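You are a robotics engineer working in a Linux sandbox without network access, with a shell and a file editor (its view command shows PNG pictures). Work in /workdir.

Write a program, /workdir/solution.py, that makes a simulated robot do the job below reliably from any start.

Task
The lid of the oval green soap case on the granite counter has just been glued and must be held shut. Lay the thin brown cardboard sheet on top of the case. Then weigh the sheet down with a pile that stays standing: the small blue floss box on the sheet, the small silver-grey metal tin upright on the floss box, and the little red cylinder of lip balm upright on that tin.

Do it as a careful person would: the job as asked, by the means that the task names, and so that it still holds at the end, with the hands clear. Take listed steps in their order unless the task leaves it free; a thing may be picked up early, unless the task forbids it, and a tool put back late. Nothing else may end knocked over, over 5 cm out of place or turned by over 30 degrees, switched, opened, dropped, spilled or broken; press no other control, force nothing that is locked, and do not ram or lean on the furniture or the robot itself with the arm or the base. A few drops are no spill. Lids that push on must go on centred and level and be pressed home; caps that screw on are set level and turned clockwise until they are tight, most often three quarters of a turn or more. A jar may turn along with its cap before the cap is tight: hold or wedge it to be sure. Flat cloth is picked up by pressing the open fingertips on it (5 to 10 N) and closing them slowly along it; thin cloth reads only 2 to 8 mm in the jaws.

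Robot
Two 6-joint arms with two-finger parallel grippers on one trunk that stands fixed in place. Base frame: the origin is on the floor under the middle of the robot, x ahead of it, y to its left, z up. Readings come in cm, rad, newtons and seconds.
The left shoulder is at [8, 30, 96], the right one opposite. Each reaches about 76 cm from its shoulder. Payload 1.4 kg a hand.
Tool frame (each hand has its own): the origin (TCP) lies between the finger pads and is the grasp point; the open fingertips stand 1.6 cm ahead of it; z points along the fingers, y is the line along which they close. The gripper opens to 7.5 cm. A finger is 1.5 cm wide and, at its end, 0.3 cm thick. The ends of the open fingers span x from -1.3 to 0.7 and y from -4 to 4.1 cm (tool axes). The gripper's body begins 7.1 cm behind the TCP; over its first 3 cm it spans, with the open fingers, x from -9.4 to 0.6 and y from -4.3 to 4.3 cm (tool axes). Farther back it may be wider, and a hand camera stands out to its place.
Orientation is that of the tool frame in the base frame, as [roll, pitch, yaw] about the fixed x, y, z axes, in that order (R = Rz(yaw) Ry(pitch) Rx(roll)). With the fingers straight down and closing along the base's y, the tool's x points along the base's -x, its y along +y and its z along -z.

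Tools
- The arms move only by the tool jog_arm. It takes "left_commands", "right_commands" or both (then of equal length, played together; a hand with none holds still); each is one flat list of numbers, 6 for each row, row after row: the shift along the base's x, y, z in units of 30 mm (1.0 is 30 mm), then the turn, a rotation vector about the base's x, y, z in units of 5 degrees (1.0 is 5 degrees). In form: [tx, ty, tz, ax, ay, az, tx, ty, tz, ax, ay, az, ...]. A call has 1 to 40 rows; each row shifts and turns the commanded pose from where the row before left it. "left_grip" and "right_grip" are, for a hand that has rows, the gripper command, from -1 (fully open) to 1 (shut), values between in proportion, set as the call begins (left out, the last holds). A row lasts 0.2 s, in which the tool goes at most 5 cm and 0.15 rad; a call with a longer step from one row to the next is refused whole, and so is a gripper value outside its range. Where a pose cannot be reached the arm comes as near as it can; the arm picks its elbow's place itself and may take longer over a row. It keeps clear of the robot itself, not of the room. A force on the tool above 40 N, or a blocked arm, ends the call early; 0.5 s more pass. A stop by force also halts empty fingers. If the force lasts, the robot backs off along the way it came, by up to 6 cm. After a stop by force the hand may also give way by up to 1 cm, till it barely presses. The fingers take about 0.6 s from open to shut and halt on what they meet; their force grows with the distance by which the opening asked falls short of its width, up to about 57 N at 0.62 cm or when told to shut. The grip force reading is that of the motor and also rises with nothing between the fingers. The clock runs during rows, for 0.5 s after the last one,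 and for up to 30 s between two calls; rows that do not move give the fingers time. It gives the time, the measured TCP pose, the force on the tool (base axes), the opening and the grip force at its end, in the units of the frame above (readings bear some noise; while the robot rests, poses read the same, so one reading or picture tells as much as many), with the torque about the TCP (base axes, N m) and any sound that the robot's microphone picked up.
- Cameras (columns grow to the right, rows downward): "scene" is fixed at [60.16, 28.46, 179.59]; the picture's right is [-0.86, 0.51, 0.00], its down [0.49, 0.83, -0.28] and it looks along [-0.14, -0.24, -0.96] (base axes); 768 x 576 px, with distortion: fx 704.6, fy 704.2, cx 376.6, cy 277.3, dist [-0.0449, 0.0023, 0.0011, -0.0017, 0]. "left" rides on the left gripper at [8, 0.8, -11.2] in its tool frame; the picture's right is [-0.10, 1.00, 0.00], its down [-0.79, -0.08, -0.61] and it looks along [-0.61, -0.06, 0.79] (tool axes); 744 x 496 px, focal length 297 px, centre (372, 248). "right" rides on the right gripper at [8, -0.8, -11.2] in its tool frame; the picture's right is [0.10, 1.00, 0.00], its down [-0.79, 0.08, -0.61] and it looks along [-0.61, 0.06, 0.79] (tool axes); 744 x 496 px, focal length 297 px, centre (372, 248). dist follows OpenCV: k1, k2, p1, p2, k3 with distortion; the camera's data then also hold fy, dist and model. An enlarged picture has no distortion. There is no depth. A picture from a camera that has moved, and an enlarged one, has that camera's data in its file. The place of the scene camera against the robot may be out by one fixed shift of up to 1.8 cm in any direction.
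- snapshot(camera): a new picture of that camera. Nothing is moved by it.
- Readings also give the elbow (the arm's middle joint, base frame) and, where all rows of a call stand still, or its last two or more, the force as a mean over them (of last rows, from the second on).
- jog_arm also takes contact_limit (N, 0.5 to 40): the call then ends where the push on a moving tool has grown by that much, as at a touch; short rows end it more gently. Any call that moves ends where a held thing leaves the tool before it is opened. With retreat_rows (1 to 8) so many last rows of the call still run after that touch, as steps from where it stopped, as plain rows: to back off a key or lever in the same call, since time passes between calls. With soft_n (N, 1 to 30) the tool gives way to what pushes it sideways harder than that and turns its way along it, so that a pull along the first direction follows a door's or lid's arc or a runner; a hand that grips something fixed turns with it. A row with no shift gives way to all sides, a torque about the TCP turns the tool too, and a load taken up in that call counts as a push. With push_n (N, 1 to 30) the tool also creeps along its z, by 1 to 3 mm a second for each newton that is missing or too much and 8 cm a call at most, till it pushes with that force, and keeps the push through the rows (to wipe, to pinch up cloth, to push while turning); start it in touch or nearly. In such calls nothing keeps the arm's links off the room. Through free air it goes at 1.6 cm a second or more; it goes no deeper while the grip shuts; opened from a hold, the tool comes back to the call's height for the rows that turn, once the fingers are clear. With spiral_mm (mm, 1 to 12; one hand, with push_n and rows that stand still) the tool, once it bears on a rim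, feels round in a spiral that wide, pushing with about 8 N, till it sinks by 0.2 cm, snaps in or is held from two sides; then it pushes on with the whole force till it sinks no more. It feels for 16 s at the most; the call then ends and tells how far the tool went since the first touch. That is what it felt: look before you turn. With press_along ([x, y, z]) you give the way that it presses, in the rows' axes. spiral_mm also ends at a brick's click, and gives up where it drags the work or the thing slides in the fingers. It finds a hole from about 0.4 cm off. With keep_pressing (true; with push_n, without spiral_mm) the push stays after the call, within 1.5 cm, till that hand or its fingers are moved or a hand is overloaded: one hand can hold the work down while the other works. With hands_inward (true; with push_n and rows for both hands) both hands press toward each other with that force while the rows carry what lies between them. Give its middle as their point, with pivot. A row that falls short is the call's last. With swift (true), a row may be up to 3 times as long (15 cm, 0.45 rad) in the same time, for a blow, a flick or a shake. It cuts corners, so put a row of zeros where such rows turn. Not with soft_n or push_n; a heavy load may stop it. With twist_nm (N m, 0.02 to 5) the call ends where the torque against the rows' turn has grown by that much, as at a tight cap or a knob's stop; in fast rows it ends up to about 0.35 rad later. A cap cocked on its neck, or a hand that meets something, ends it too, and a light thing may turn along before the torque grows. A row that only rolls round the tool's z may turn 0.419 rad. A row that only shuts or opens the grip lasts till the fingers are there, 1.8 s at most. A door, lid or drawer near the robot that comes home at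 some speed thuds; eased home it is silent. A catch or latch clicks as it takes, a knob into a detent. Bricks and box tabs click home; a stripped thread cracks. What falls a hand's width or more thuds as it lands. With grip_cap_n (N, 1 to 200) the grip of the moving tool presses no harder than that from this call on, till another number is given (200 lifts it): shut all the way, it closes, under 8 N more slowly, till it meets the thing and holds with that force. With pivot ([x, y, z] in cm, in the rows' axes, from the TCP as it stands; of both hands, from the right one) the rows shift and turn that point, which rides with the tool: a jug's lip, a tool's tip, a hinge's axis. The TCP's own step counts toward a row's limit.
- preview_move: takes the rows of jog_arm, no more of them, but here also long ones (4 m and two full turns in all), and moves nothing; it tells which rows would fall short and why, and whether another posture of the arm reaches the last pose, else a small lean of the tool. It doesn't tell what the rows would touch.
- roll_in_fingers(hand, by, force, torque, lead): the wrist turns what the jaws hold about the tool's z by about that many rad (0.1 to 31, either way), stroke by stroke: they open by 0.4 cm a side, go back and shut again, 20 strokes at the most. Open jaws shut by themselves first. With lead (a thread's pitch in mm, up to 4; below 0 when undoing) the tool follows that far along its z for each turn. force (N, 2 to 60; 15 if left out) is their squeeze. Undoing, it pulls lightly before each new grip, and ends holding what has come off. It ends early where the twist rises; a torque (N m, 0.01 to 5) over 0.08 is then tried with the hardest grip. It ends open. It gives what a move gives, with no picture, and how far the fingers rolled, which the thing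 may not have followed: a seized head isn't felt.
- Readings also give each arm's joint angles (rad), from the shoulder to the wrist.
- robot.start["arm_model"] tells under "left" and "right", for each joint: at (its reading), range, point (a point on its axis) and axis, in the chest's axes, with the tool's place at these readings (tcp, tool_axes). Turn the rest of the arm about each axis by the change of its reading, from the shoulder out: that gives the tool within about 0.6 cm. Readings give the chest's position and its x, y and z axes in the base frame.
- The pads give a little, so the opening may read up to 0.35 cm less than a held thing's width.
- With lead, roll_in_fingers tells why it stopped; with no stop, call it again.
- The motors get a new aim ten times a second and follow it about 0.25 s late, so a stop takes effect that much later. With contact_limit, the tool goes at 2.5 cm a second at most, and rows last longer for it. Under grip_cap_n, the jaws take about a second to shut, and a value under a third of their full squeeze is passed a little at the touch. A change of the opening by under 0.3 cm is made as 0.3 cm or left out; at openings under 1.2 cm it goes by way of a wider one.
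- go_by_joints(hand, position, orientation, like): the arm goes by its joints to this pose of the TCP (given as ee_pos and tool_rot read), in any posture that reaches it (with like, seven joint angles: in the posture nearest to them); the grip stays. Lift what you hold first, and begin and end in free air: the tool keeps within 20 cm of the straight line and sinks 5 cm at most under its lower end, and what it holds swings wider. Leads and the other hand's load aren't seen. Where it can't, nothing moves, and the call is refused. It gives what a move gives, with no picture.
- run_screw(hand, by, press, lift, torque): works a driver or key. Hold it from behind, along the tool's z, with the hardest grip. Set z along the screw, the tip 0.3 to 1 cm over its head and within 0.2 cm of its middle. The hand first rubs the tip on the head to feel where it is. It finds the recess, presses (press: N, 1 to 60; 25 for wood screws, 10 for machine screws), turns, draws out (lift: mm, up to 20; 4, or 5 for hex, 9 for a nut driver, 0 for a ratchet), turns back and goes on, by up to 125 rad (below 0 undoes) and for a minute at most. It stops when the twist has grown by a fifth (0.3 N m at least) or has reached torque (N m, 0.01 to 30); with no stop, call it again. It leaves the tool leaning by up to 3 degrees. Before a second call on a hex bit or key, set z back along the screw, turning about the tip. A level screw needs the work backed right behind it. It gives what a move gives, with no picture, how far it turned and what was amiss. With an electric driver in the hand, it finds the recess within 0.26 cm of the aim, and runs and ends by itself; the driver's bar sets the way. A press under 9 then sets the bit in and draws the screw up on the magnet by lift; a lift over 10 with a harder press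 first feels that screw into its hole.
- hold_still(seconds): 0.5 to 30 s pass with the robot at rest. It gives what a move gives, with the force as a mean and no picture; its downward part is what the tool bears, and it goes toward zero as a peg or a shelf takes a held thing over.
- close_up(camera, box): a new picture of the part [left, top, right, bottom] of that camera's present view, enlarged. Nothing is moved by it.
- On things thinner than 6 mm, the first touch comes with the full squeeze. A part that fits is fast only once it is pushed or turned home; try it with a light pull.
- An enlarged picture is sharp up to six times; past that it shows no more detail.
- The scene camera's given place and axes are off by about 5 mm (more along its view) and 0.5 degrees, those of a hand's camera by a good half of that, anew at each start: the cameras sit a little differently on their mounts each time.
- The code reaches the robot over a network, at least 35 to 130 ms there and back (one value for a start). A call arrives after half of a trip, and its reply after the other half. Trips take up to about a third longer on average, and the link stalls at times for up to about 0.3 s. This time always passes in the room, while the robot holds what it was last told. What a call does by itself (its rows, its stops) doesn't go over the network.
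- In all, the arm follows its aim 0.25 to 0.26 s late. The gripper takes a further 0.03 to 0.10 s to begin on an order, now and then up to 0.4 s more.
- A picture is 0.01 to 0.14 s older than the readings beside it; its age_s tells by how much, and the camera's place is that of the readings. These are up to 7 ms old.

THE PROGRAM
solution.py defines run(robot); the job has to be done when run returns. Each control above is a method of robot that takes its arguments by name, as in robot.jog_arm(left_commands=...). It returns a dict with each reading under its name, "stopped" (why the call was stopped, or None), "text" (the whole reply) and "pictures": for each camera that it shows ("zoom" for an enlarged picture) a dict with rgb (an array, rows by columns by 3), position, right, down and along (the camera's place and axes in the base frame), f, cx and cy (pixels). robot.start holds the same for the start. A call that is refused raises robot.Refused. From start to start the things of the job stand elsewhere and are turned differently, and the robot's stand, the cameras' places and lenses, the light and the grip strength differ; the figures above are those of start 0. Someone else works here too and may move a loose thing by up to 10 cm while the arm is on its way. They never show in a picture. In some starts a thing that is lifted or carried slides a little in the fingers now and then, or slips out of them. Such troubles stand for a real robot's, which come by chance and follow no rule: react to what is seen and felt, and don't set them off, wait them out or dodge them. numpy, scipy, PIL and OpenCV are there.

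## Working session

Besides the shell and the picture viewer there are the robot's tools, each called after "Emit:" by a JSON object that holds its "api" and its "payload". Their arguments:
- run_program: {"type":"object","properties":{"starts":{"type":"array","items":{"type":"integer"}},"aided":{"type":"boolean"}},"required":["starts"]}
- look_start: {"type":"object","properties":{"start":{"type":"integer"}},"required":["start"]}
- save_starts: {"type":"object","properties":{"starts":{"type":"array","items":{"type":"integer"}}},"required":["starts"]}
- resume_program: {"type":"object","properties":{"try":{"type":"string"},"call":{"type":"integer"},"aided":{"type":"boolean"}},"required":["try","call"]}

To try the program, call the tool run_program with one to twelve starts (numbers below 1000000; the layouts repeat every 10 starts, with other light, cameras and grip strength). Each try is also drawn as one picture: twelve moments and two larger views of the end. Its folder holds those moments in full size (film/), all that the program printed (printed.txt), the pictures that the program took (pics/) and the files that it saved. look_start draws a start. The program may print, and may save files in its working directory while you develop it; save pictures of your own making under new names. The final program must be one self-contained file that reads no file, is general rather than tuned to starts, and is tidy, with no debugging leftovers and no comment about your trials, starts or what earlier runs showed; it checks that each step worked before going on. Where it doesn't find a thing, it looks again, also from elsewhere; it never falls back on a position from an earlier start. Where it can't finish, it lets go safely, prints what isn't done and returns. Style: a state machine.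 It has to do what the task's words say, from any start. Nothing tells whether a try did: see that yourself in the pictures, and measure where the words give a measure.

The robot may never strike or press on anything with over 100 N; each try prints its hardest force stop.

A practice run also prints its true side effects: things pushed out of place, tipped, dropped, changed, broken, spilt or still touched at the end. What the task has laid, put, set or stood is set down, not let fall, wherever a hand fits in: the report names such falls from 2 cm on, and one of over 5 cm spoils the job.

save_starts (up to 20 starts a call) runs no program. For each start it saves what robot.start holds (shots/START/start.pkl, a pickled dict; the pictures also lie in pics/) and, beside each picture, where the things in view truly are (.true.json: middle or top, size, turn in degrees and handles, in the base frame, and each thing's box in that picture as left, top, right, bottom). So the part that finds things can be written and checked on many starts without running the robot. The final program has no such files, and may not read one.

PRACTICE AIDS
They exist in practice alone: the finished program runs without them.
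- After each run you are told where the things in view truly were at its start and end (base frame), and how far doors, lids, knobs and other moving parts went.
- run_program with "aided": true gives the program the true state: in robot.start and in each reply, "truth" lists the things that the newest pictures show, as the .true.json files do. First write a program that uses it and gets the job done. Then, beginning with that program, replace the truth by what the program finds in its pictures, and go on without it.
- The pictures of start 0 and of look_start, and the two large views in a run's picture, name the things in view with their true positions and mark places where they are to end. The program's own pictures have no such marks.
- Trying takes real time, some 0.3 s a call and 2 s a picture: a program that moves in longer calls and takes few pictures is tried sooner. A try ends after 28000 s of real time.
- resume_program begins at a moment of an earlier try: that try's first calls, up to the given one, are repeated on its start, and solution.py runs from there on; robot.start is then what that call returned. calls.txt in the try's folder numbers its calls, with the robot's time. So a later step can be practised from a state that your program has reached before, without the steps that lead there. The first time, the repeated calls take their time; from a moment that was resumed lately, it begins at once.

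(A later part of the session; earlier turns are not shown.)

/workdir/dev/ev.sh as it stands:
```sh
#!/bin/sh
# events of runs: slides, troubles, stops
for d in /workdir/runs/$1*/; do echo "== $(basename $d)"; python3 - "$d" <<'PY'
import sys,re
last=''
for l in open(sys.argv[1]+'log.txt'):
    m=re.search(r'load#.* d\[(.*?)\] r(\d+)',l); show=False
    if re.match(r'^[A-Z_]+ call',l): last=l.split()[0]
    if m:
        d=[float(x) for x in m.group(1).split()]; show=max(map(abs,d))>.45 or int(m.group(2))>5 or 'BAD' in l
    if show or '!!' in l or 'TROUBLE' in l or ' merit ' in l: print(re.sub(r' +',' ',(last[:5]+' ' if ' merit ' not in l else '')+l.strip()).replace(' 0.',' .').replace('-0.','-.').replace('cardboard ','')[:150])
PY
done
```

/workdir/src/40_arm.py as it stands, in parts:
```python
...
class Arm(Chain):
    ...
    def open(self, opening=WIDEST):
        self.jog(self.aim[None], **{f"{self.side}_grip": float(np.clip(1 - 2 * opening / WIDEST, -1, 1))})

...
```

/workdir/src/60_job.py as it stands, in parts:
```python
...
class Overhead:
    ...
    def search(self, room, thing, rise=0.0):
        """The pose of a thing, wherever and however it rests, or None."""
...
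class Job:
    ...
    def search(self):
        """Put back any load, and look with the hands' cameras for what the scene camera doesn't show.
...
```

Emit:
{"api": "run_program", "payload": {"starts": [323,321,328], "aided": true}}

```text
start 323: the program ran to its end; ended at 371 s after 255 calls; force stops 0; side effects: none; picture: runs/021_start323/film.png
truly, at the start (base frame, cm): cardboard sheet middle [45.5, 8.2, 86.2], turned -90.0 degrees; soap box middle [66.1, -0.1, 88.0], turned 157.0 degrees; floss box middle [45.7, 36.5, 87.5], turned 131.0 degrees; small tin middle [56.6, 35.6, 89.5], turned 64.0 degrees; lip balm middle [49.0, 19.1, 89.0], turned -90.0 degrees; body lotion bottle middle [50.0, 46.0, 93.3], turned -40.0 degrees; body lotion pump middle [49.7, 45.6, 103.0], slid to -0.0 (shut 0.0, open 1.3); hand wash bottle middle [57.5, 46.2, 91.8], turned -10.0 degrees; hand wash pump middle [57.4, 45.9, 100.0], slid to -0.0 (shut 0.0, open 1.3); soap tub middle [68.5, 43.6, 89.0], turned -90.0 degrees; round soap cake middle [68.5, 43.6, 90.5], turned -90.0 degrees; lid middle [64.5, -55.2, 77.7], turned -100.0 degrees; stand mirror glass middle [56.5, -47.5, 58.5], turned to 0.0 degrees (shut -30.0, open 45.0); washbasin tap middle [75.7, 43.0, 107.1], turned to 0.0 degrees (shut 0.0, open 120.0); cleaning alcohol bottle middle [64.5, -55.2, 64.4], turned -100.0 degrees; stand mirror middle [56.3, -47.5, 54.3], turned -82.0 degrees
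truly, at the end (base frame, cm): cardboard sheet middle [66.2, -0.2, 90.2], turned -43.0 degrees; soap box middle [66.1, -0.1, 88.0], turned 157.0 degrees; floss box middle [66.5, -0.6, 91.9], turned 64.0 degrees; small tin middle [66.6, -0.8, 96.9], turned 27.0 degrees; lip balm middle [49.5, 19.4, 89.0], turned -81.0 degrees; body lotion pump middle [49.7, 45.6, 103.0], slid to -0.0 (shut 0.0, open 1.3); body lotion bottle middle [50.0, 46.0, 93.3], turned -40.0 degrees; hand wash pump middle [57.4, 45.9, 100.0], slid to -0.0 (shut 0.0, open 1.3); hand wash bottle middle [57.5, 46.2, 91.8], turned -10.0 degrees
truly, parts that move: body lotion pump slides from 0 (shut) to 13 (open) mm: -0 at the start, -0 to -0 on the way, -0 at the end; hand wash pump slides from 0 (shut) to 13 (open) mm: -0 at the start, -0 to -0 on the way, -0 at the end; stand mirror glass turns from -30 (shut) to 45 (open) degrees: 0 at the start, 0 to 0 on the way, 0 at the end; washbasin tap turns from 0 (shut) to 120 (open) degrees: 0 at the start, 0 to 0 on the way, 0 at the end
Not on the pile: lip balm
stacked 4 setbacks 12 detours 1 calls 255 real 732s

start 321: the program ran to its end; ended at 546 s after 378 calls; force stops 0; side effects: small tin tipped; picture: runs/021_start321/film.png
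truly, at the start (base frame, cm): cardboard sheet middle [45.5, 18.2, 86.2], turned -90.0 degrees; soap box middle [64.0, 10.1, 88.0], turned 179.0 degrees; floss box middle [53.3, 48.0, 87.5], turned -86.0 degrees; small tin middle [51.9, 36.1, 89.5], turned 13.0 degrees; lip balm middle [49.0, 29.1, 89.0], turned -90.0 degrees; body lotion bottle middle [50.0, 56.0, 93.3], turned -40.0 degrees; body lotion pump middle [49.7, 55.6, 103.0], slid to -0.0 (shut 0.0, open 1.3); hand wash bottle middle [57.5, 56.2, 91.8], turned -10.0 degrees; hand wash pump middle [57.4, 55.9, 100.0], slid to -0.0 (shut 0.0, open 1.3); stand mirror glass middle [56.5, -37.5, 58.5], turned to 0.0 degrees (shut -30.0, open 45.0); soap tub middle [68.5, 53.6, 89.0], turned -90.0 degrees; round soap cake middle [68.5, 53.6, 90.5], turned -90.0 degrees; cleaning alcohol bottle middle [64.5, -45.2, 64.4], turned -100.0 degrees; bag of rags middle [60.8, -54.8, 66.5]; wooden box middle [46.5, -48.2, 55.0], turned -87.0 degrees; stand mirror middle [56.3, -37.5, 54.3], turned -82.0 degrees
truly, at the end (base frame, cm): cardboard sheet middle [63.9, 10.3, 90.2], turned -55.0 degrees; soap box middle [64.0, 10.1, 88.0], turned 179.0 degrees; floss box middle [63.9, 10.3, 91.9], turned 161.0 degrees; small tin middle [64.3, 10.5, 96.9], turned 10.0 degrees; lip balm middle [64.3, 10.5, 103.4], turned -115.0 degrees; body lotion pump middle [49.7, 55.6, 103.0], slid to -0.0 (shut 0.0, open 1.3); body lotion bottle middle [50.0, 56.0, 93.3], turned -40.0 degrees; hand wash pump middle [57.4, 55.9, 100.0], slid to -0.0 (shut 0.0, open 1.3); hand wash bottle middle [57.5, 56.2, 91.8], turned -10.0 degrees
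truly, parts that move: body lotion pump slides from 0 (shut) to 13 (open) mm: -0 at the start, -0 to -0 on the way, -0 at the end; hand wash pump slides from 0 (shut) to 13 (open) mm: -0 at the start, -0 to -0 on the way, -0 at the end; stand mirror glass turns from -30 (shut) to 45 (open) degrees: 0 at the start, 0 to 0 on the way, 0 at the end; washbasin tap turns from 0 (shut) to 120 (open) degrees: 0 at the start, 0 to 0 on the way, 0 at the end
GRASP: hook: tipped it over
GRASP: hook: tipped it over
The pile stands on the soap case.
stacked 5 setbacks 2 detours 1 calls 378 real 1047s

start 328: the program ran to its end; ended at 579 s after 378 calls; force stops 0; side effects: none; picture: runs/021_start328/film.png
truly, at the start (base frame, cm): cardboard sheet middle [50.5, 13.2, 86.2], turned -90.0 degrees; soap box middle [62.9, 4.6, 88.0], turned -95.0 degrees; floss box middle [51.2, 34.3, 87.5], turned -21.0 degrees; small tin middle [61.1, 40.1, 89.5], turned -26.0 degrees; lip balm middle [54.0, 24.1, 89.0], turned -90.0 degrees; body lotion bottle middle [55.0, 51.0, 93.3], turned -40.0 degrees; body lotion pump middle [54.7, 50.6, 103.0], slid to -0.0 (shut 0.0, open 1.3); hand wash bottle middle [62.5, 51.2, 91.8], turned -10.0 degrees; hand wash pump middle [62.4, 50.9, 100.0], slid to -0.0 (shut 0.0, open 1.3); lid middle [69.5, -50.2, 77.7], turned -100.0 degrees; soap tub middle [73.5, 48.6, 89.0], turned -90.0 degrees; round soap cake middle [73.5, 48.6, 90.5], turned -90.0 degrees; stand mirror glass middle [61.5, -42.5, 58.5], turned to 0.0 degrees (shut -30.0, open 45.0); wooden box middle [51.5, -53.2, 55.0], turned -87.0 degrees; cleaning alcohol bottle middle [69.5, -50.2, 64.4], turned -100.0 degrees
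truly, at the end (base frame, cm): cardboard sheet middle [62.9, 4.5, 90.2], turned -84.0 degrees; soap box middle [62.9, 4.6, 88.0], turned -95.0 degrees; floss box middle [62.8, 4.4, 91.9], turned -114.0 degrees; small tin middle [62.8, 4.4, 96.9], turned 11.0 degrees; lip balm middle [62.7, 4.5, 103.4], turned -129.0 degrees; body lotion pump middle [54.7, 50.6, 103.0], slid to -0.0 (shut 0.0, open 1.3); body lotion bottle middle [55.0, 51.0, 93.3], turned -40.0 degrees; hand wash pump middle [62.4, 50.9, 100.0], slid to -0.0 (shut 0.0, open 1.3)
truly, parts that move: body lotion pump slides from 0 (shut) to 13 (open) mm: -0 at the start, -0 to -0 on the way, -0 at the end; hand wash pump slides from 0 (shut) to 13 (open) mm: -0 at the start, -0 to -0 on the way, -0 at the end; stand mirror glass turns from -30 (shut) to 45 (open) degrees: 0 at the start, 0 to 0 on the way, 0 at the end; washbasin tap turns from 0 (shut) to 120 (open) degrees: 0 at the start, 0 to 0 on the way, 0 at the end
REACH: the floss box is no longer where it was
GRASP: hook: tipped it over
GRASP: hook: tipped it over
The pile stands on the soap case.
stacked 5 setbacks 3 detours 1 calls 378 real 1105s
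```

```bash
cd /workdir && sh dev/ev.sh 021 | cut -c1-140
```

```text
== 021_start321
sheet right merit -1.93 yaw 19 pitch 78 spot [64.02 10.25 87.89] goal tilt 3 grip [-7.5 5. 1.1]
tin left merit -.21 yaw -30 pitch 50 spot [46.72 8.6 83.89] goal tilt 0 grip [0. . 4.2]
floss box left merit -1.42 yaw 93 pitch 50 spot [64.2 10.29 88.29] goal tilt 0 grip [0. . 2.3]
tin left merit -.13 yaw -28 pitch 55 spot [64.05 10.45 91.29] goal tilt 0 grip [0. . 4.2]
GRASP !! HOOK pretends the other end is the top
tin right merit -1.13 yaw 7 pitch 28 spot [64.04 10.45 91.29] goal tilt 0 grip [-.94 .34 4.2 ]
lip balm left merit -.31 yaw 20 pitch 60 spot [64.36 10.61 98.29] goal tilt 0 grip [0. . 3.6]
lip balm left merit -1.38 yaw 21 pitch 10 spot [64.36 10.61 98.29] goal tilt 0 grip [-1. . 3.6]
== 021_start323
MAP !! HOOK hides the sheet
MAP !! HOOK hides the sheet
MAP !! HOOK hides the sheet
SURVE !! HOOK hides the sheet
SURVE !! HOOK hides the sheet
sheet right merit -1.71 yaw 10 pitch 78 spot [66.1 .11 91.27] goal tilt 3 grip [-7.5 5. 1.1]
floss box left merit -.87 yaw 41 pitch 65 spot [66.2 .04 91.67] goal tilt 0 grip [0. . 2.3]
tin left merit -1.35 yaw 10 pitch 60 spot [66.47 -.31 94.67] goal tilt 5 grip [0. . 5.2]
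lip balm right merit -.45 yaw 30 pitch 80 spot [ 66.52 -.4 101.67] goal tilt 0 grip [0. . 3.6]
GRASP load#488 t=320 at [49.8 19.5 92.7] d[-.3 -.2 -.2] r15 e0.85 c0.83 tilt 14 w2.97 g13.2 true 1 [0. .1 1.5]
CARRY !! HOOK gives up
== 021_start328
sheet left merit -1.70 yaw -0 pitch 78 spot [62.37 4.84 88.9 ] goal tilt 3 grip [-7.5 5. 1.1]
floss box left merit -.66 yaw -21 pitch 50 spot [62.4 4.72 89.3 ] goal tilt 0 grip [0. . 2.3]
REACH TROUBLE the floss box is no longer where it was
tin left merit -.28 yaw 0 pitch 50 spot [51.28 4.52 84.9 ] goal tilt 0 grip [0. . 4.2]
floss box left merit -.78 yaw 69 pitch 50 spot [62.41 4.72 89.3 ] goal tilt 0 grip [0. . 2.3]
tin left merit -.14 yaw -20 pitch 55 spot [62.23 4.7 92.3 ] goal tilt 0 grip [0. . 4.2]
tin right merit -2.41 yaw 49 pitch 31 spot [62.24 4.7 92.3 ] goal tilt 0 grip [-.87 -.5 4.2 ]
lip balm left merit -.34 yaw 20 pitch 65 spot [62.28 4.69 99.3 ] goal tilt 0 grip [0. . 3.6]
lip balm left merit -1.62 yaw -25 pitch 14 spot [62.28 4.69 99.3 ] goal tilt 0 grip [-.98 .17 3.6 ]
```

```bash
cd /workdir && grep -n "load#" runs/021_start323/log.txt | tail -22 | cut -c1-150; echo; grep -n "load#" runs/021_start323/log.txt | wc -l; cat dev/show.py | head -40
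python3 - <<'E'
import glob,re
# all aided load fits: believed tilt vs true tilt
import numpy as np
rows=[]
for d in sorted(glob.glob('/workdir/runs/0[12][0-9]_start*/log.txt')):
    if d.split('/')[-2][:3]<'016': continue
    last=''
    for l in open(d):
        if re.match(r'^[A-Z_]+ call',l): last=l.split()[0]
        m=re.search(r'load#(\d+).* tilt (\d+) w([\d.]+) .* true (\d+)',l)
        if m and abs(int(m[2])-int(m[4]))>6: print(d.split('/')[-2],last,l.strip()[:130])
E
```

```text
180:   load#271 t=209 at [66.3  0.4 97.1] d[ 0.1 -0.  -0.4] r0 e0.74 c1.00 tilt 0 w5.75 g15.4 true 4 [0.2 0.2 1.4]
184:   load#280 t=209 at [66.3  0.4 97.1] d[ 0. -0.  0.] r0 e0.74 c1.00 tilt 0 w5.75 g15.4 true 4 [0.2 0.2 1.4]
189:   load#290 t=212 at [66.8 -0.2 96.4] d[ 0. -0.  0.] r0 e0.80 c1.00 tilt 0 w5.75 g15.7 true 4 [0.1 0.1 1.4]
195:   load#300 t=214 at [66.5 -0.4 94.7] d[-0.  0. -0.] r0 e0.89 c1.00 tilt 0 w5.75 g15.6 true 4 [0.  0.2 1.5]
224:   load#358 t=253 at [57.3 35.9 94.9] d[ 0.  -0.  -0.1] r0 e0.74 c0.82 tilt 0 w4.66 g14.6 true 0 [0.4 0.1 1.4]
228:   load#359 t=257 at [58.2 29.1 97.9] d[-0.1  0.1 -0. ] r0 e0.69 c0.76 tilt 1 w4.66 g14.9 true 1 [0.2 0.1 1.3]
230:   load#369 t=261 at [58.  19.7 99.2] d[ 0.1 -0.   0. ] r0 e0.75 c0.91 tilt 2 w4.66 g15.4 true 2 [0.2 0.  1.4]
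235:   load#379 t=264 at [ 58.8  11.4 101.7] d[-0.1  0.  -0. ] r0 e0.69 c0.94 tilt 4 w4.66 g15.7 true 4 [0.  0.2 1.3]
240:   load#389 t=268 at [ 58.8   3.6 103.9] d[-0.  0.  0.] r0 e0.84 c0.94 tilt 5 w4.66 g15.1 true 5 [-0.1  0.2  1.4]
244:   load#399 t=271 at [ 66.5  -0.1 103.9] d[-0.  0. -0.] r0 e0.94 c0.97 tilt 5 w4.66 g15.0 true 5 [-0.   0.4  1.4]
248:   load#409 t=271 at [ 66.5  -0.1 103.9] d[-0.  0. -0.] r0 e0.94 c0.97 tilt 5 w4.66 g15.0 true 5 [-0.   0.4  1.4]
253:   load#420 t=274 at [ 66.4  -0.4 102.3] d[ 0. -0.  0.] r0 e0.92 c0.98 tilt 5 w4.66 g15.1 true 5 [-0.2  0.3  1.5]
261:   load#431 t=280 at [ 66.5  -0.5 100.6] d[-0.1  0.1 -0.1] r0 e0.75 c0.98 tilt 5 w4.66 g15.0 true 5 [-0.3  0.4  1.4]
296:   load#488 t=320 at [49.8 19.5 92.7] d[-0.3 -0.2 -0.2] r15 e0.85 c0.83 tilt 14 w2.97 g13.2 true 1 [0.  0.1 1.5]
300:   load#489 t=324 at [50.3 14.  97.5] d[ 0.  0. -0.] r0 e0.65 c0.84 tilt 12 w2.97 g13.1 true 3 [-0.   0.1  1.3]
305:   load#499 t=328 at [ 55.1   7.4 103.4] d[-0. -0. -0.] r0 e0.74 c0.87 tilt 8 w2.97 g12.8 true 7 [-0.1  0.1  1.3]
309:   load#509 t=332 at [ 61.6   1.2 107.3] d[ 0. -0.  0.] r0 e0.79 c0.88 tilt 4 w2.97 g12.6 true 11 [-0.1  0.1  1.2]
312:   load#519 t=335 at [ 67.1   0.  106.4] d[0. 0. 0.] r0 e0.90 c0.89 tilt 2 w2.97 g12.7 true 13 [-0.1  0.1  1.2]
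318:   load#529 t=338 at [ 61.6   1.4 106.9] d[ 0.   0.  -0.1] r0 e0.81 c0.90 tilt 1 w2.97 g13.0 true 14 [-0.2  0.3  1.3]
321:   load#539 t=341 at [ 55.6   8.3 103.9] d[-0.1 -0.   0. ] r0 e0.72 c0.91 tilt 0 w2.97 g13.4 true 15 [-0.3  0.2  1.2]
325:   load#549 t=344 at [53.7 15.  98.9] d[ 0.  0. -0.] r0 e0.68 c0.90 tilt 0 w2.97 g13.0 true 15 [-0.3  0.2  1.3]
330:   load#559 t=348 at [50.9 20.4 94.1] d[-0. -0.  0.] r0 e0.74 c0.91 tilt 0 w2.97 g12.2 true 15 [-0.2  0.2  1.3]

35
exec(open('/workdir/dev/lib.py').read())
ims=[]
for a in sys.argv[1:]:
    run,ks=a.split(':'); F=load(run)
    for k in ks.split(','):
        f=F[int(k.rstrip('mf'))]; g,v,free,bl=unpack(f)
        im=draw(v,g,[g[0][1],Pose(*f['fit'][0])],mask=patches(v,*g[0])[0][1] if 'm' in k else None,zoom=.6 if 'f' in k else None); cv2.putText(im,f'{run}:{k}',(3,14),0,.45,(255,255,255)); ims.append(im)
sheet(ims)
016_start205 CARRY load#256 t=196 at [57.2 -1.6 96. ] d[ 0.  0. -0.] r0 e0.59 c0.96 tilt 0 w6.16 g15.5 true 7 [-1.  -0.3 -1.1]
016_start205 ALIGN load#265 t=196 at [57.2 -1.6 96. ] d[ 0. -0. -0.] r0 e0.59 c0.96 tilt 0 w6.16 g15.5 true 7 [-1.  -0.2 -1.1]
016_start205 ALIGN load#275 t=200 at [57.2 -1.3 94.1] d[-0.  0.  0.] r0 e0.62 c0.96 tilt 0 w6.16 g15.9 true 7 [-0.8  0.1 -1.1]
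016_start205 SET_DOWN load#285 t=204 at [57.3 -1.3 92.7] d[-0.  0.  0.] r0 e0.64 c0.96 tilt 0 w6.16 g15.5 true 7 [-0.8  0.  -1.1]
016_start209 CARRY load#261 t=235 at [57.8 -5.1 90.9] d[ 0.4 -0.2  0.4] r7 e0.85 c0.83 tilt 7 w6.16 g14.0 true 0 [ 1.  -0.8  0.1]
016_start209 CARRY load#279 t=242 at [57.  -4.6 89.9] d[ 0.   0.1 -0. ] r0 e0.66 c1.00 tilt 0 w6.16 g14.2 true 18 [ 2.2 -1.1  0.4]
016_start209 ALIGN load#288 t=242 at [57.  -4.6 89.9] d[ 0. -0.  0.] r0 e0.62 c1.00 tilt 0 w6.16 g14.2 true 18 [ 2.2 -1.1  0.4]
016_start209 ALIGN load#297 t=250 at [56.9 -4.9 88.7] d[-0. -0. -0.] r0 e0.71 c1.00 tilt 1 w6.16 g14.3 true 17 [ 2.2 -1.1  0.3]
016_start209 SET_DOWN load#306 t=253 at [57.2 -5.  88.6] d[ 0.1 -0.   0. ] r0 e0.78 c1.00 tilt 2 w6.16 g14.6 true 16 [ 2.2 -1.   0.5]
016_start209 SET_DOWN load#315 t=258 at [57.2 -5.1 88.6] d[ 0. -0.  0.] r0 e0.78 c1.00 tilt 2 w6.16 g14.3 true 16 [ 2.2 -1.1  0.4]
016_start209 RECOVER load#327 t=267 at [58.4  0.  96.7] d[-0.4  0.2 -0.5] r0 e0.71 c1.00 tilt 4 w6.16 g14.3 true 12 [ 1.9 -0.7  0.3]
016_start209 SET_DOWN load#406 t=296 at [69.6 -4.1 93.4] d[-0.4  0.  -0.1] r0 e0.61 c0.63 tilt 11 w6.14 g13.0 true 3 [ 0.9 -0.5  0.3]
017_start203 CARRY load#581 t=402 at [49.   2.4 92.3] d[ 0. -0. -0.] r0 e0.67 c0.81 tilt 76 w4.75 g11.7 true 104 [ 1.1  1.9 -1.7]
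017_start203 CARRY load#591 t=406 at [49.7  5.1 95.8] d[-0.  0.  0.] r0 e0.51 c0.79 tilt 56 w4.75 g12.0 true 124 [ 1.2  1.9 -1.7]
017_start203 CARRY load#601 t=411 at [54.8  4.6 97.6] d[ 0.2 -0.1 -0.1] r0 e0.74 c0.83 tilt 36 w4.72 g10.8 true 145 [ 1.   1.7 -1.7]
017_start203 CARRY load#611 t=414 at [61.5  2.9 99.5] d[-0.1  0.  -0.1] r0 e0.70 c0.74 tilt 16 w4.72 g11.3 true 165 [ 1.   1.7 -1.7]
017_start203 CARRY load#621 t=418 at [66.   2.2 99.1] d[-0.1  0.  -0. ] r0 e0.63 c0.82 tilt 0 w4.72 g10.9 true 179 [ 0.9  1.7 -1.8]
017_start203 ALIGN load#631 t=418 at [66.   2.2 99.1] d[-0. -0. -0.] r0 e0.64 c0.82 tilt 0 w4.72 g10.9 true 179 [ 0.9  1.7 -1.8]
017_start203 ALIGN load#642 t=423 at [66.   2.1 97.3] d[-0. -0. -0.] r0 e0.70 c0.79 tilt 0 w4.72 g11.3 true 179 [ 1.   1.7 -1.8]
017_start203 SET_DOWN load#653 t=427 at [66.1  2.  96.1] d[-0.3  0.1 -0.2] r0 e0.67 c0.80 tilt 0 w4.72 g10.9 true 179 [ 0.6  1.9 -2. ]
018_start210 RECOVER load#792 t=564 at [46.8  2.1 81.7] d[0.7 0.5 0.6] r0 e0.33 c1.00 BAD tilt 48 w3.02 g13.8 true 13 [ 0.3 -1.9 -1.8]
018_start210 RECOVER load#864 t=618 at [57.5 14.3 88.2] d[-0.1 -0.1  0. ] r0 e0.85 c0.98 tilt 24 w2.96 g11.2 true 17 [ 0.1 -2.1 -0.8]
018_start210 CARRY load#885 t=626 at [58.  17.7 92.9] d[-0. -0. -0.] r0 e0.96 c0.97 tilt 39 w2.96 g10.2 true 32 [-0.3 -1.8 -0.8]
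018_start210 ALIGN load#915 t=640 at [57.3 22.5 89.8] d[0. 0. 0.] r0 e0.94 c0.97 tilt 43 w2.96 g10.6 true 36 [-0.2 -1.9 -0.7]
018_start210 RECOVER load#926 t=658 at [58.5 18.1 92.9] d[-0. -0.  0.] r0 e0.99 c0.96 tilt 37 w2.96 g10.8 true 30 [ 0.  -2.1 -0.7]
018_start210 RECOVER load#936 t=661 at [59.9 12.7 92.8] d[-0. -0.  0.] r0 e1.00 c0.97 tilt 33 w2.96 g10.7 true 26 [-0.  -2.2 -0.7]
018_start210 CARRY load#957 t=669 at [56.8 22.2 92.1] d[0. 0. 0.] r0 e0.97 c0.95 tilt 43 w2.96 g10.1 true 36 [-0.3 -1.8 -0.9]
018_start210 ALIGN load#967 t=669 at [56.8 22.2 92.1] d[0. 0. 0.] r0 e0.94 c0.96 tilt 43 w2.96 g10.1 true 36 [-0.2 -1.8 -0.9]
018_start210 ALIGN load#977 t=672 at [57.2 22.8 90. ] d[ 0.  0. -0.] r0 e0.93 c0.97 tilt 43 w2.93 g16.6 true 36 [-0.  -1.8 -0.9]
018_start210 SET_DOWN load#987 t=677 at [57.3 22.9 88.5] d[ 0.7  0.6 -0.4] r13 e0.29 c0.91 BAD tilt 56 w2.93 g17.0 true 37 [ 0.3 -1.5 -1.9]
020_start328 CARRY load#578 t=452 at [55.5 23.8 91.4] d[-0.  0. -0.] r0 e0.96 c0.95 tilt 83 w3.07 g14.1 true 96 [-0.6  0.5 -1. ]
020_start328 CARRY load#588 t=456 at [54.4 25.9 91.8] d[-0.  0.  0.] r0 e0.92 c0.96 tilt 77 w3.07 g13.7 true 103 [-0.7  0.4 -1.1]
020_start328 CARRY load#598 t=460 at [53.5 27.7 92. ] d[ 0.  0. -0.] r0 e0.91 c0.96 tilt 76 w3.07 g14.2 true 104 [-0.6  0.2 -1. ]
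020_start328 CARRY load#608 t=463 at [52.1 29.9 91.1] d[ 0.  0. -0.] r0 e0.89 c0.96 tilt 81 w3.07 g14.1 true 99 [-0.7  0.1 -1.1]
020_start328 CARRY load#705 t=518 at [53.3 25.8 92.1] d[-0. -0. -0.] r0 e0.98 c0.90 tilt 79 w3.13 g15.1 true 101 [-0.7  0.3 -1. ]
020_start328 CARRY load#715 t=521 at [54.8 21.5 94.8] d[0. 0. 0.] r0 e0.92 c0.93 tilt 65 w3.13 g14.4 true 115 [-0.6  0.2 -0.9]
020_start328 CARRY load#725 t=524 at [56.4 16.8 98.2] d[-0.  0.  0.] r0 e0.96 c0.95 tilt 48 w3.13 g15.0 true 132 [-0.6  0.2 -0.9]
020_start328 CARRY load#735 t=528 at [ 57.5  12.9 101.5] d[ 0.1 -0.1 -0.1] r0 e0.79 c0.99 tilt 29 w3.13 g14.8 true 151 [-0.5  0.1 -1. ]
020_start328 CARRY load#745 t=532 at [ 57.8   8.6 105.6] d[-0.1  0.1  0. ] r0 e0.98 c0.98 tilt 10 w3.13 g14.6 true 170 [-0.7  0.3 -1. ]
020_start328 CARRY load#755 t=535 at [ 61.7   5.3 106.5] d[-0.  0.  0.] r0 e0.96 c0.93 tilt 0 w3.13 g14.8 true 180 [-0.7  0.2 -1. ]
020_start328 ALIGN load#765 t=535 at [ 61.7   5.3 106.5] d[ 0.  0. -0.] r0 e0.96 c0.93 tilt 0 w3.13 g14.8 true 180 [-0.7  0.2 -1. ]
020_start328 ALIGN load#776 t=542 at [ 61.4   5.1 104.6] d[ 0. -0.  0.] r0 e0.96 c0.94 tilt 0 w3.13 g14.7 true 179 [-0.6  0.4 -1. ]
020_start328 SET_DOWN load#787 t=546 at [ 61.5   5.2 103.1] d[ 0. -0.  0.] r0 e0.78 c0.93 tilt 0 w3.13 g15.0 true 180 [-0.5  0.5 -0.9]
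020_start328 SET_DOWN load#798 t=551 at [ 61.7   5.1 102.9] d[-0.  0. -0.] r0 e0.73 c0.93 tilt 1 w3.13 g14.8 true 180 [-0.5  0.4 -1. ]
021_start321 CARRY load#560 t=394 at [50.7  7.3 91.6] d[ 0.  -0.1  0.2] r0 e0.70 c0.71 tilt 81 w4.71 g13.2 true 99 [-0.1 -0.2 -1.7]
021_start321 CARRY load#570 t=397 at [53.3  7.8 94.8] d[ 0.  0. -0.] r0 e0.74 c0.66 tilt 67 w4.71 g12.6 true 113 [-0.1 -0.2 -1.8]
021_start321 CARRY load#580 t=401 at [55.7  8.1 98.1] d[ 0.  0. -0.] r0 e0.81 c0.68 tilt 51 w4.71 g12.6 true 129 [-0.  -0.2 -1.7]
021_start321 CARRY load#590 t=405 at [57.7  8.  98.9] d[-0. -0.  0.] r0 e0.72 c0.64 tilt 31 w4.71 g12.8 true 149 [-0.1 -0.2 -1.7]
021_start321 CARRY load#600 t=408 at [ 59.4   7.8 101.9] d[-0.1 -0.   0. ] r2 e0.68 c0.59 tilt 10 w4.71 g12.7 true 171 [-0.1 -0.2 -1.7]
021_start321 CARRY load#610 t=412 at [63.1 10.1 99.6] d[-0.1 -0.  -0.1] r0 e0.78 c0.63 tilt 1 w4.71 g12.9 true 180 [-0.2 -0.1 -1.9]
021_start321 ALIGN load#620 t=412 at [63.1 10.1 99.6] d[-0. -0. -0.] r0 e0.78 c0.64 tilt 1 w4.71 g12.9 true 180 [-0.2 -0.1 -1.9]
021_start321 ALIGN load#631 t=421 at [63.3  9.8 97.2] d[-0. -0. -0.] r0 e0.68 c0.69 tilt 1 w4.71 g13.1 true 180 [-0.2 -0.2 -1.8]
021_start321 SET_DOWN load#642 t=426 at [63.4  9.9 96. ] d[0. 0. 0.] r0 e0.78 c0.64 tilt 0 w4.71 g12.9 true 179 [-0.2 -0.2 -1.9]
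021_start323 GRASP load#488 t=320 at [49.8 19.5 92.7] d[-0.3 -0.2 -0.2] r15 e0.85 c0.83 tilt 14 w2.97 g13.2 true 1 [0.  0.1 1.5]
021_start323 CARRY load#489 t=324 at [50.3 14.  97.5] d[ 0.  0. -0.] r0 e0.65 c0.84 tilt 12 w2.97 g13.1 true 3 [-0.   0.1  1.3]
021_start323 CARRY load#509 t=332 at [ 61.6   1.2 107.3] d[ 0. -0.  0.] r0 e0.79 c0.88 tilt 4 w2.97 g12.6 true 11 [-0.1  0.1  1.2]
021_start323 CARRY load#519 t=335 at [ 67.1   0.  106.4] d[0. 0. 0.] r0 e0.90 c0.89 tilt 2 w2.97 g12.7 true 13 [-0.1  0.1  1.2]
021_start323 CARRY load#529 t=338 at [ 61.6   1.4 106.9] d[ 0.   0.  -0.1] r0 e0.81 c0.90 tilt 1 w2.97 g13.0 true 14 [-0.2  0.3  1.3]
021_start323 CARRY load#539 t=341 at [ 55.6   8.3 103.9] d[-0.1 -0.   0. ] r0 e0.72 c0.91 tilt 0 w2.97 g13.4 true 15 [-0.3  0.2  1.2]
021_start323 CARRY load#549 t=344 at [53.7 15.  98.9] d[ 0.  0. -0.] r0 e0.68 c0.90 tilt 0 w2.97 g13.0 true 15 [-0.3  0.2  1.3]
021_start323 CARRY load#559 t=348 at [50.9 20.4 94.1] d[-0. -0.  0.] r0 e0.74 c0.91 tilt 0 w2.97 g12.2 true 15 [-0.2  0.2  1.3]
```

```bash
cd /workdir && cat dev/lib.py && python3 dev/show.py 021_start323:488,488m,489,519,519m,559 && sed -n 280,298p runs/021_start323/log.txt | cut -c1-170
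```

```text
import sys,pickle,time,json,glob
exec(''.join(open(f).read() for f in sorted(glob.glob('/workdir/src/[0-9]*.py'))))
np.set_printoptions(precision=2,suppress=True,linewidth=190)
_vi=View.__init__
View.__init__=lambda self,picture,gains=None:_vi(self,picture,gains if gains is not None else picture['gains'] if 'gains' in picture else white_gains(picture))
THINGS={t.name:t for t in PILE}
def load(run): return pickle.load(open(glob.glob(f'/workdir/runs/{run}*/fits.pkl')[0],'rb'))
def unpack(f):
    v=View(f['picture']); v.pose=Pose(*f['pose'])
    return [(THINGS[n],Pose(*p)) for n,p in f['group']],v,f['free'],[(Solid(c),Pose(*p)) for c,p in f['blockers']]
def draw(v,group,poses,size=(372,330),mask=None,zoom=None):
    im=v.rgb.copy() if mask is None else np.dstack([(v.colour(mask)*255).astype(np.uint8)]*3)
    c=v.project(group[0][1](group[0][0].solid.corners)); mid=(c.min(0)+c.max(0))/2; k=zoom or min(3,.62*min(size)/np.ptp(c,axis=0).max())
    sg=-1 if v.size[0]==744 else 1
    M=np.array([[sg*k,0,size[0]/2-sg*k*mid[0]],[0,sg*k,size[1]/2-sg*k*mid[1]]]); im=cv2.warpAffine(im,M,size)
    for pose,col in zip(poses,((255,255,0),(255,0,255))):
        for th,p in group:
            for so,_ in patches(v,th,p):
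                for u in v.project(outline(v,so,pose@group[0][1].inverse()@p,60)[0]): cv2.circle(im,tuple(np.rint(M@np.r_[u,1]).astype(int)),1,col,-1)
    return im
def sheet(ims,cols=4,out='/workdir/dev/m.png'):
    ims=ims+[ims[0]*0]*(-len(ims)%cols)
    cv2.imwrite(out,np.vstack([np.hstack(ims[i:i+cols]) for i in range(0,len(ims),cols)])[...,::-1])
   fit#457 hand lip balmx1 d[0.22 0.08 0.17] r[0. 0. 0.] e0.88 c0.95 v0.95
   fit#459 hand cardboard sheetx1 d[ 0.14 -0.08  0.08] r[ 0.   0.  -0.1] e0.87 c0.10 v0.32 BAD
   fit#461 hand floss boxx1 d[ 0.19 -0.12  0.05] r[0.  0.  0.7] e0.62 c0.95 v0.31
   fit#464 hand tinx1 d[ 0.4  -0.29  0.2 ] r[0. 0. 0.] e0.78 c0.79 v0.89
     slide [2.98 1.78 0.12] [ 0.8 -0.5  0.2] got [2.87 1.82 0.26] [ 1.2 -0.7  0.3] F[-4 -4  2]
   locate right -- doubt 0.17 d[0. 0. 0.] r[0. 0. 0.]
   fit#468 hand lip balmx1 d[ 0.24 -0.14  0.12] r[0. 0. 0.] e0.95 c0.99 v0.88
   fit#470 hand cardboard sheetx1 d[-0.02  0.02  0.03] r[0.  0.  0.6] e0.70 c0.03 v0.11 BAD
   fit#472 hand floss boxx1 d[-0.09 -0.21 -0.02] r[0.  0.  0.3] e0.86 c0.95 v0.11 BAD
   fit#475 hand tinx1 d[-0.03 -0.43 -0.02] r[0. 0. 0.] e0.82 c0.77 v0.68
     slide [ 3.58  1.71 -0.64] [-0.3  0.2  0.1] got [ 3.56  1.71 -0.56] [-0.   0.3 -0. ] F[-4 -4  1]
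GRASP call 216 t=314
   locate right -- doubt 0.18 d[0. 0. 0.] r[0. 0. 0.]
   fit#479 hand lip balmx1 d[-0.02  0.05  0.1 ] r[0. 0. 0.] e0.85 c0.70 v0.41
     slide [0. 0. 2.] [0. 0. 0.] got [-0.01 -0.1   1.66] [-0.2  0.1  0.1] F[-1  0 -3]
   locate right -- doubt 0.18 d[0. 0. 0.] r[0. 0. 0.]
   load#488 t=320 at [49.8 19.5 92.7] d[-0.3 -0.2 -0.2] r15 e0.85 c0.83 tilt 14 w2.97 g13.2 true 1 [0.  0.1 1.5]
  opening 2.97
CARRY call 221 t=320
```

View /workdir/dev/m.png

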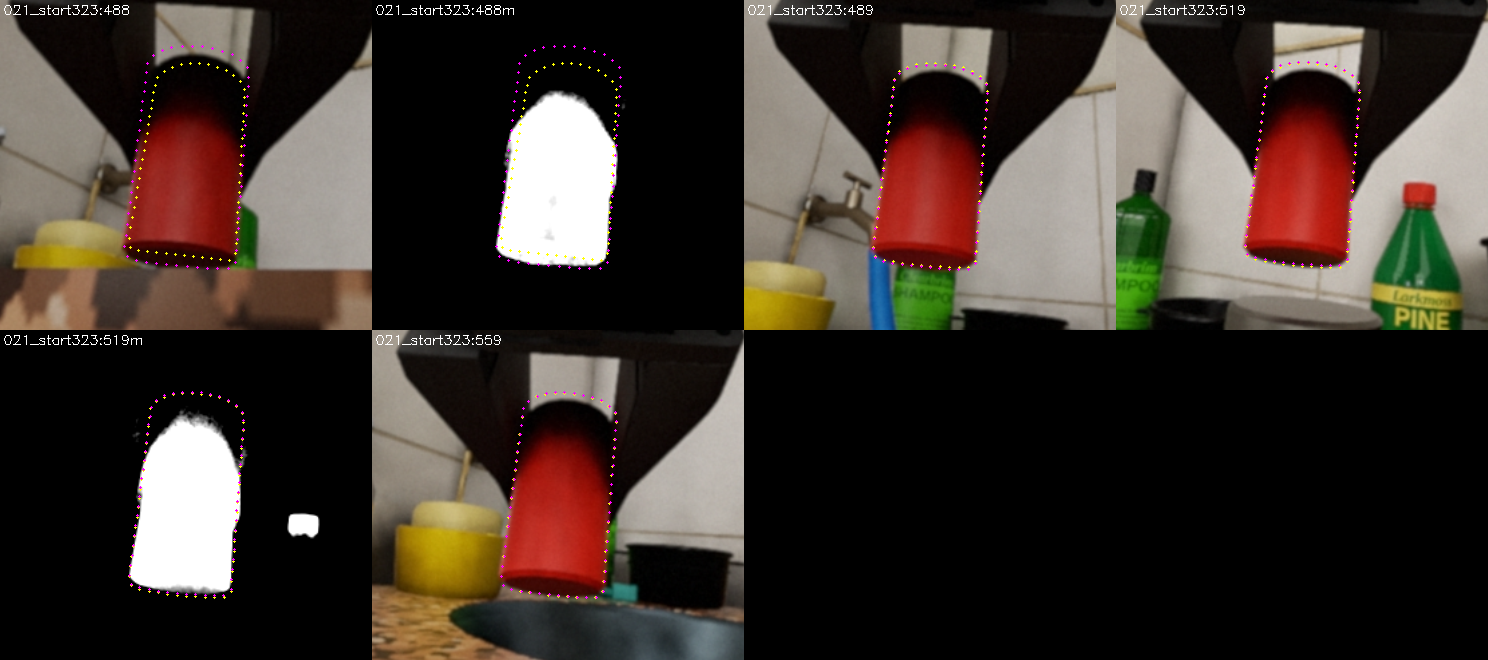

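```bash
cd /workdir && python3 - <<'E'
import glob,re
for d in sorted(glob.glob('/workdir/runs/0[12][0-9]_start*/log.txt')):
    if d.split('/')[-2][:3]<'012': continue
    last='';thing=''
    for l in open(d):
        if re.match(r'^[A-Z_]+ call',l): last=l.split()[0]
        if ' merit ' in l: thing=l.split()[0]
        m=re.search(r'load#(\d+).* d\[(.*?)\] r(\d+)',l)
        if m and thing!='cardboard' and (int(m[3])>3 or max(abs(float(x)) for x in m[2].split())>.45): print(d.split('/')[-2].replace('start',''),thing,last[:5],re.sub(r' +',' ',re.sub(r't=\d+ at \[.*?\] ','',l.strip())).replace('0.','.')[4:100])
E
ls dev; cat dev/t23.py
```

```text
013_0 tin CARRY #391 d[-.2 .1 .1] r4 e.77 c.74 tilt 3 w4.7 g12.2 true 1 [ 1.6 -.7 -.8]
013_0 lip GRASP #500 d[ .2 .1 -. ] r9 e.90 c.94 tilt 9 w3.07 g12.4 true 0 [ 1.8 -.9 -.7]
013_0 lip CARRY #511 d[-.3 -.1 -. ] r4 e.84 c.97 tilt 1 w3.07 g12.6 true 4 [ 1.8 -.9 -1. ]
013_0 lip ALIGN #542 d[-. -. .3] r6 e.90 c.95 tilt 6 w3.07 g12.9 true 4 [ 2.1 -.7 -.6]
013_2 floss GRASP #235 d[-.2 -.1 -.3] r8 e.73 c.98 tilt 8 w6.19 g11.5 true 0 [ .8 1.2 -.5]
013_2 floss CARRY #245 d[ .5 -.1 .4] r14 e.74 c1.00 tilt 9 w6.16 g9.1 true 5 [.9 1. .1]
013_3 floss CARRY #253 d[-.4 -.3 -.3] r6 e.74 c.91 tilt 9 w5.76 g14.9 true 2 [ 2.3 .6 -1.7]
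013_3 floss CARRY #298 d[ .4 -.4 .5] r8 e.85 c1.00 tilt 6 w5.76 g14.5 true 7 [ 2.6 .4 -1.1]
013_3 tin CARRY #425 d[ .2 -.1 . ] r5 e.80 c.85 tilt 2 w4.66 g14.9 true 1 [ 2.2 .4 -1.2]
013_3 tin ALIGN #446 d[-.6 .2 -.2] r1 e.64 c.86 tilt 1 w4.66 g15.3 true 1 [ 1.6 .6 -1.5]
014_101 tin SET_D #278 d[ .1 . -.6] r3 e.52 c.88 tilt 3 w4.7 g15.1 true 2 [-1.5 .7 -1.4]
014_101 floss CARRY #383 d[ .2 -. -.1] r5 e.86 c.96 tilt 2 w6.17 g14.7 true 3 [-1.4 .6 -1.1]
014_101 floss CARRY #392 d[ .2 -.1 -.2] r6 e.94 c.74 tilt 10 w6.17 g14.6 true 10 [-1.4 .7 -1. ]
014_101 tin CARRY #489 d[ .1 -.1 -.5] r5 e.80 c.98 tilt 5 w4.7 g15.9 true 4 [-1.5 .9 -1.1]
014_104 tin CARRY #418 d[ .1 -.1 -.6] r0 e.77 c.99 tilt 0 w4.72 g12.2 true 2 [ .6 -.4 .7]
014_104 lip GRASP #678 d[ .2 . -1.3] r2 e.92 c1.00 tilt 2 w3.1 g16.4 true 2 [ .6 -.4 .7]
014_106 floss CARRY #363 d[ .2 -.1 -.1] r6 e.84 c.96 tilt 6 w6.16 g15.4 true 5 [-1.1 -.7 -.6]
015_105 tin GRASP #491 d[-.1 .1 -1.2] r1 e.73 c.77 tilt 1 w4.7 g13.3 true 1 [-1.3 .1 -.4]
015_109 floss CARRY #350 d[ .1 -. .5] r0 e.88 c1.00 tilt 0 w6.16 g14.4 true 0 [-1.2 -.9 -.1]
015_109 tin GRASP #568 d[. . .5] r0 e.54 c.61 tilt 0 w4.71 g13.0 true 0 [-1.4 -.7 .5]
015_109 tin CARRY #599 d[ . . -.8] r0 e.59 c.68 tilt 0 w4.71 g12.7 true 0 [-1.4 -1.1 -.5]
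015_109 lip CARRY #699 d[ .1 . -.2] r5 e.84 c.91 tilt 5 w3.06 g13.2 true 0 [-1.4 -1. -.4]
015_109 lip ALIGN #740 d[-.2 -.1 .2] r6 e.97 c.96 tilt 6 w3.06 g12.9 true 4 [-1.3 -1. -.3]
015_3 lip ALIGN #661 d[-.1 -. -. ] r4 e.78 c.89 tilt 5 w3.04 g9.8 true 3 [ 2.5 .4 -1. ]
016_200 floss CARRY #256 d[ .1 -. -.8] r0 e.85 c1.00 tilt 0 w5.75 g16.4 true 6 [ 1.7 2.7 -1.3]
016_201 tin GRASP #227 d[-.7 .4 -.2] r1 e.64 c.92 tilt 1 w4.56 g13.6 true 0 [-.5 1.8 -.4]
016_201 tin CARRY #490 d[-. . -.5] r0 e.67 c.75 tilt 1 w4.7 g14.4 true 3 [-.4 1.6 -.5]
016_201 tin CARRY #500 d[ .1 -. .1] r6 e.88 c.85 tilt 6 w4.7 g14.3 true 3 [-.7 1.8 -.4]
016_204 lip CARRY #612 d[-.6 .3 -.1] r6 e.97 c.99 tilt 7 w3.02 g12.2 true 7 [ .9 -.9 -.4]
016_207 lip CARRY #567 d[ .2 -. -1.6] r4 e.98 c1.00 tilt 3 w3.11 g14.5 true 4 [-.7 .8 -.7]
016_209 floss CARRY #261 d[ .4 -.2 .4] r7 e.85 c.83 tilt 7 w6.16 g14.0 true 0 [ 1. -.8 .1]
016_209 floss CARRY #270 d[ .9 -.4 .8] r11 e.75 c1.00 tilt 11 w6.16 g14.1 true 7 [ 1.8 -1.1 .8]
016_209 floss RECOV #327 d[-.4 .2 -.5] r0 e.71 c1.00 tilt 4 w6.16 g14.3 true 12 [ 1.9 -.7 .3]
016_209 floss CARRY #348 d[-.1 . -.7] r0 e.73 c1.00 tilt 10 w6.14 g13.2 true 4 [1.7 . .7]
016_209 tin CARRY #485 d[ .1 . -.6] r0 e.63 c.80 tilt 1 w4.71 g13.9 true 3 [ .9 -.6 -.1]
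016_209 tin CARRY #495 d[ .3 .1 -.2] r6 e.85 c.80 tilt 6 w4.71 g13.6 true 4 [ .8 -.7 -.4]
016_209 lip CARRY #585 d[ . . -.2] r4 e.80 c.95 tilt 3 w3.06 g13.1 true 1 [ 1. -.7 -.5]
017_210 floss ALIGN #272 d[-. . -.5] r0 e.87 c1.00 tilt 1 w5.74 g15.9 true 1 [ .1 -1.9 -.7]
017_210 tin ALIGN #897 d[ .3 .1 -.4] r5 e.55 c.00 BAD tilt 86 w4.7 g1.8 true 87 [ . -1.6 -.8]
017_210 tin SET_D #907 d[ .2 .1 -.2] r4 e.55 c.00 BAD tilt 86 w4.7 g11.3 true 88 [ .1 -1.6 -.7]
018_210 lip RECOV #792 d[.7 .5 .6] r0 e.33 c1.00 BAD tilt 48 w3.02 g13.8 true 13 [ .3 -1.9 -1.8]
018_210 lip RECOV #802 d[. . 1.1] r0 e.45 c1.00 tilt 19 w2.99 g14.2 true 18 [ .5 -1.6 -1.1]
018_210 lip CARRY #813 d[1.1 .9 .5] r33 e.86 c1.00 tilt 20 w2.99 g14.3 true 23 [ .3 -1.9 -.7]
018_210 lip SET_D #987 d[ .7 .6 -.4] r13 e.29 c.91 BAD tilt 56 w2.93 g17.0 true 37 [ .3 -1.5 -1.9]
018_213 lip CARRY #614 d[-1.5 -.6 3.1] r39 e.91 c.95 tilt 74 w3.0 g14.9 true 72 [ 1.1 .6 -1.2]
019_300 tin GRASP #408 d[-.5 .3 -1.7] r2 e.89 c.74 tilt 2 w4.7 g12.1
019_300 lip CARRY #529 d[-.1 -.1 -.5] r0 e.78 c.99 tilt 0 w3.07 g12.2
019_308 tin CARRY #391 d[-. -. -.7] r0 e.56 c.92 tilt 1 w4.69 g15.1
019_309 floss SET_D #288 d[.1 . .3] r13 e.70 c.30 BAD tilt 13 w6.17 g14.2
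019_309 tin CARRY #483 d[ . . -.8] r0 e.61 c.67 tilt 0 w4.67 g14.9
020_321 tin GRASP #227 d[ .8 -.3 -.4] r0 e.53 c.62 tilt 1 w4.69 g14.1 true 1 [ 1. . -1.9]
020_321 tin CARRY #228 d[-.8 .3 .4] r0 e.75 c.61 tilt 1 w4.69 g15.2 true 2 [-. .2 -1.5]
021_323 lip GRASP #488 d[-.3 -.2 -.2] r15 e.85 c.83 tilt 14 w2.97 g13.2 true 1 [. .1 1.5]
cal0.pkl
cal1.pkl
cal6.pkl
cal9.pkl
debug.py
ed.py
ev.sh
exp_cal.py
exp_fric.py
exp_grip.py
exp_prev.py
fric.pkl
hook_hide.py
hook_sheet.py
hook_topple.py
kin.py
lg.sh
lib.py
m.png
mont.py
ov.py
ov0.png
ov12.png
ov16.png
ov4.png
ov8.png
seat.py
show.py
src_ctx3
t1.py
t10.py
t11.py
t12.py
t13.py
t14.py
t15.py
t16.py
t17.py
t18.py
t19.py
t2.py
t20.py
t21.py
t22.py
t23.py
t24.py
t25.py
t26.py
t27.py
t28.py
t29.py
t3.py
t30.py
t31.py
t32.py
t33.py
t34.py
t35.py
t36.py
t37.py
t38.py
t39.py
t4.py
t40.py
t41.py
t5.py
t6.py
t7.py
t8.py
t9.py
vis.py
z.png
exec(open('/workdir/dev/lib.py').read())
# in-hand tracker benchmark on recorded aided runs: args run:thing ...
TN={'tin':'small tin'}
def true(f,n):
    for t in f['truth'] or []:
        if t['name']==TN.get(n,n): return t
ims=[]
for a in sys.argv[1:]:
  run,name=a.split(':'); F=load(run); seen=set(); out=[]; cnt=0
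  for k,f in enumerate(F):
    n=f['group'][0][0]
    if not n.startswith(name): continue
    th=THINGS[n]
    if f['kind']=='zoom' and true(f,n) and f['fit'][1]>.5 and true(f,n)['foot_top_z'][0]<86.1: zoom=Pose(*f['fit'][0]); off=zoom(th.solid.middle)-true(f,n)['centre']
    if f['kind']!='hand' or f['free'].shape[1]<5 or id(f['picture']) in seen or not true(f,n): continue
    seen.add(id(f['picture'])); g,v,free,bl=unpack(f); tool=[p for so,p in bl if so.corners.shape==RAIL.corners.shape and np.allclose(so.corners,RAIL.corners)][0]; t=true(f,n); tc=np.array(t['centre'])+off
    if f['state']=='grasp':
        P=standing((0,0,0),heading(g[0][1].R[:,0])); seat=tool.inverse()@P.shifted(tc-P(th.solid.middle)); seat=seat.shifted((0,-seat(th.solid.middle)[1],0)); out.append('\n   ' if out else ''); cnt=0
    cnt+=1
    if cnt>12: continue
    t0=time.time(); before=tool@seat; fit=fit_load(v,th,tool,seat,bl)
    if fit.good: seat=tool.inverse()@fit.pose
    e=fit.pose(th.solid.middle)-tc
    out.append(f"{'#%d '%k if cnt==1 else ''}{e[2]:.1f} {np.hypot(*e[:2]):.1f} {np.degrees(fit.pose.tilt):.0f}/{t['tilt']}{'' if fit.edge>.55 else ' e%.2f'%fit.edge}|")
    if (abs(e[2])>.5 or np.hypot(*e[:2])>.7 or abs(np.degrees(fit.pose.tilt)-t['tilt'])>8 or not fit.good) and len(ims)<12:
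        im=draw(v,g,[before,fit.pose]); cv2.putText(im,f'{run}:{k}',(3,14),0,.45,(255,255,255)); ims.append(im)
  print(a,''.join(out).replace('0.','.').replace(' 0s',''))
if ims: sheet(ims)
```

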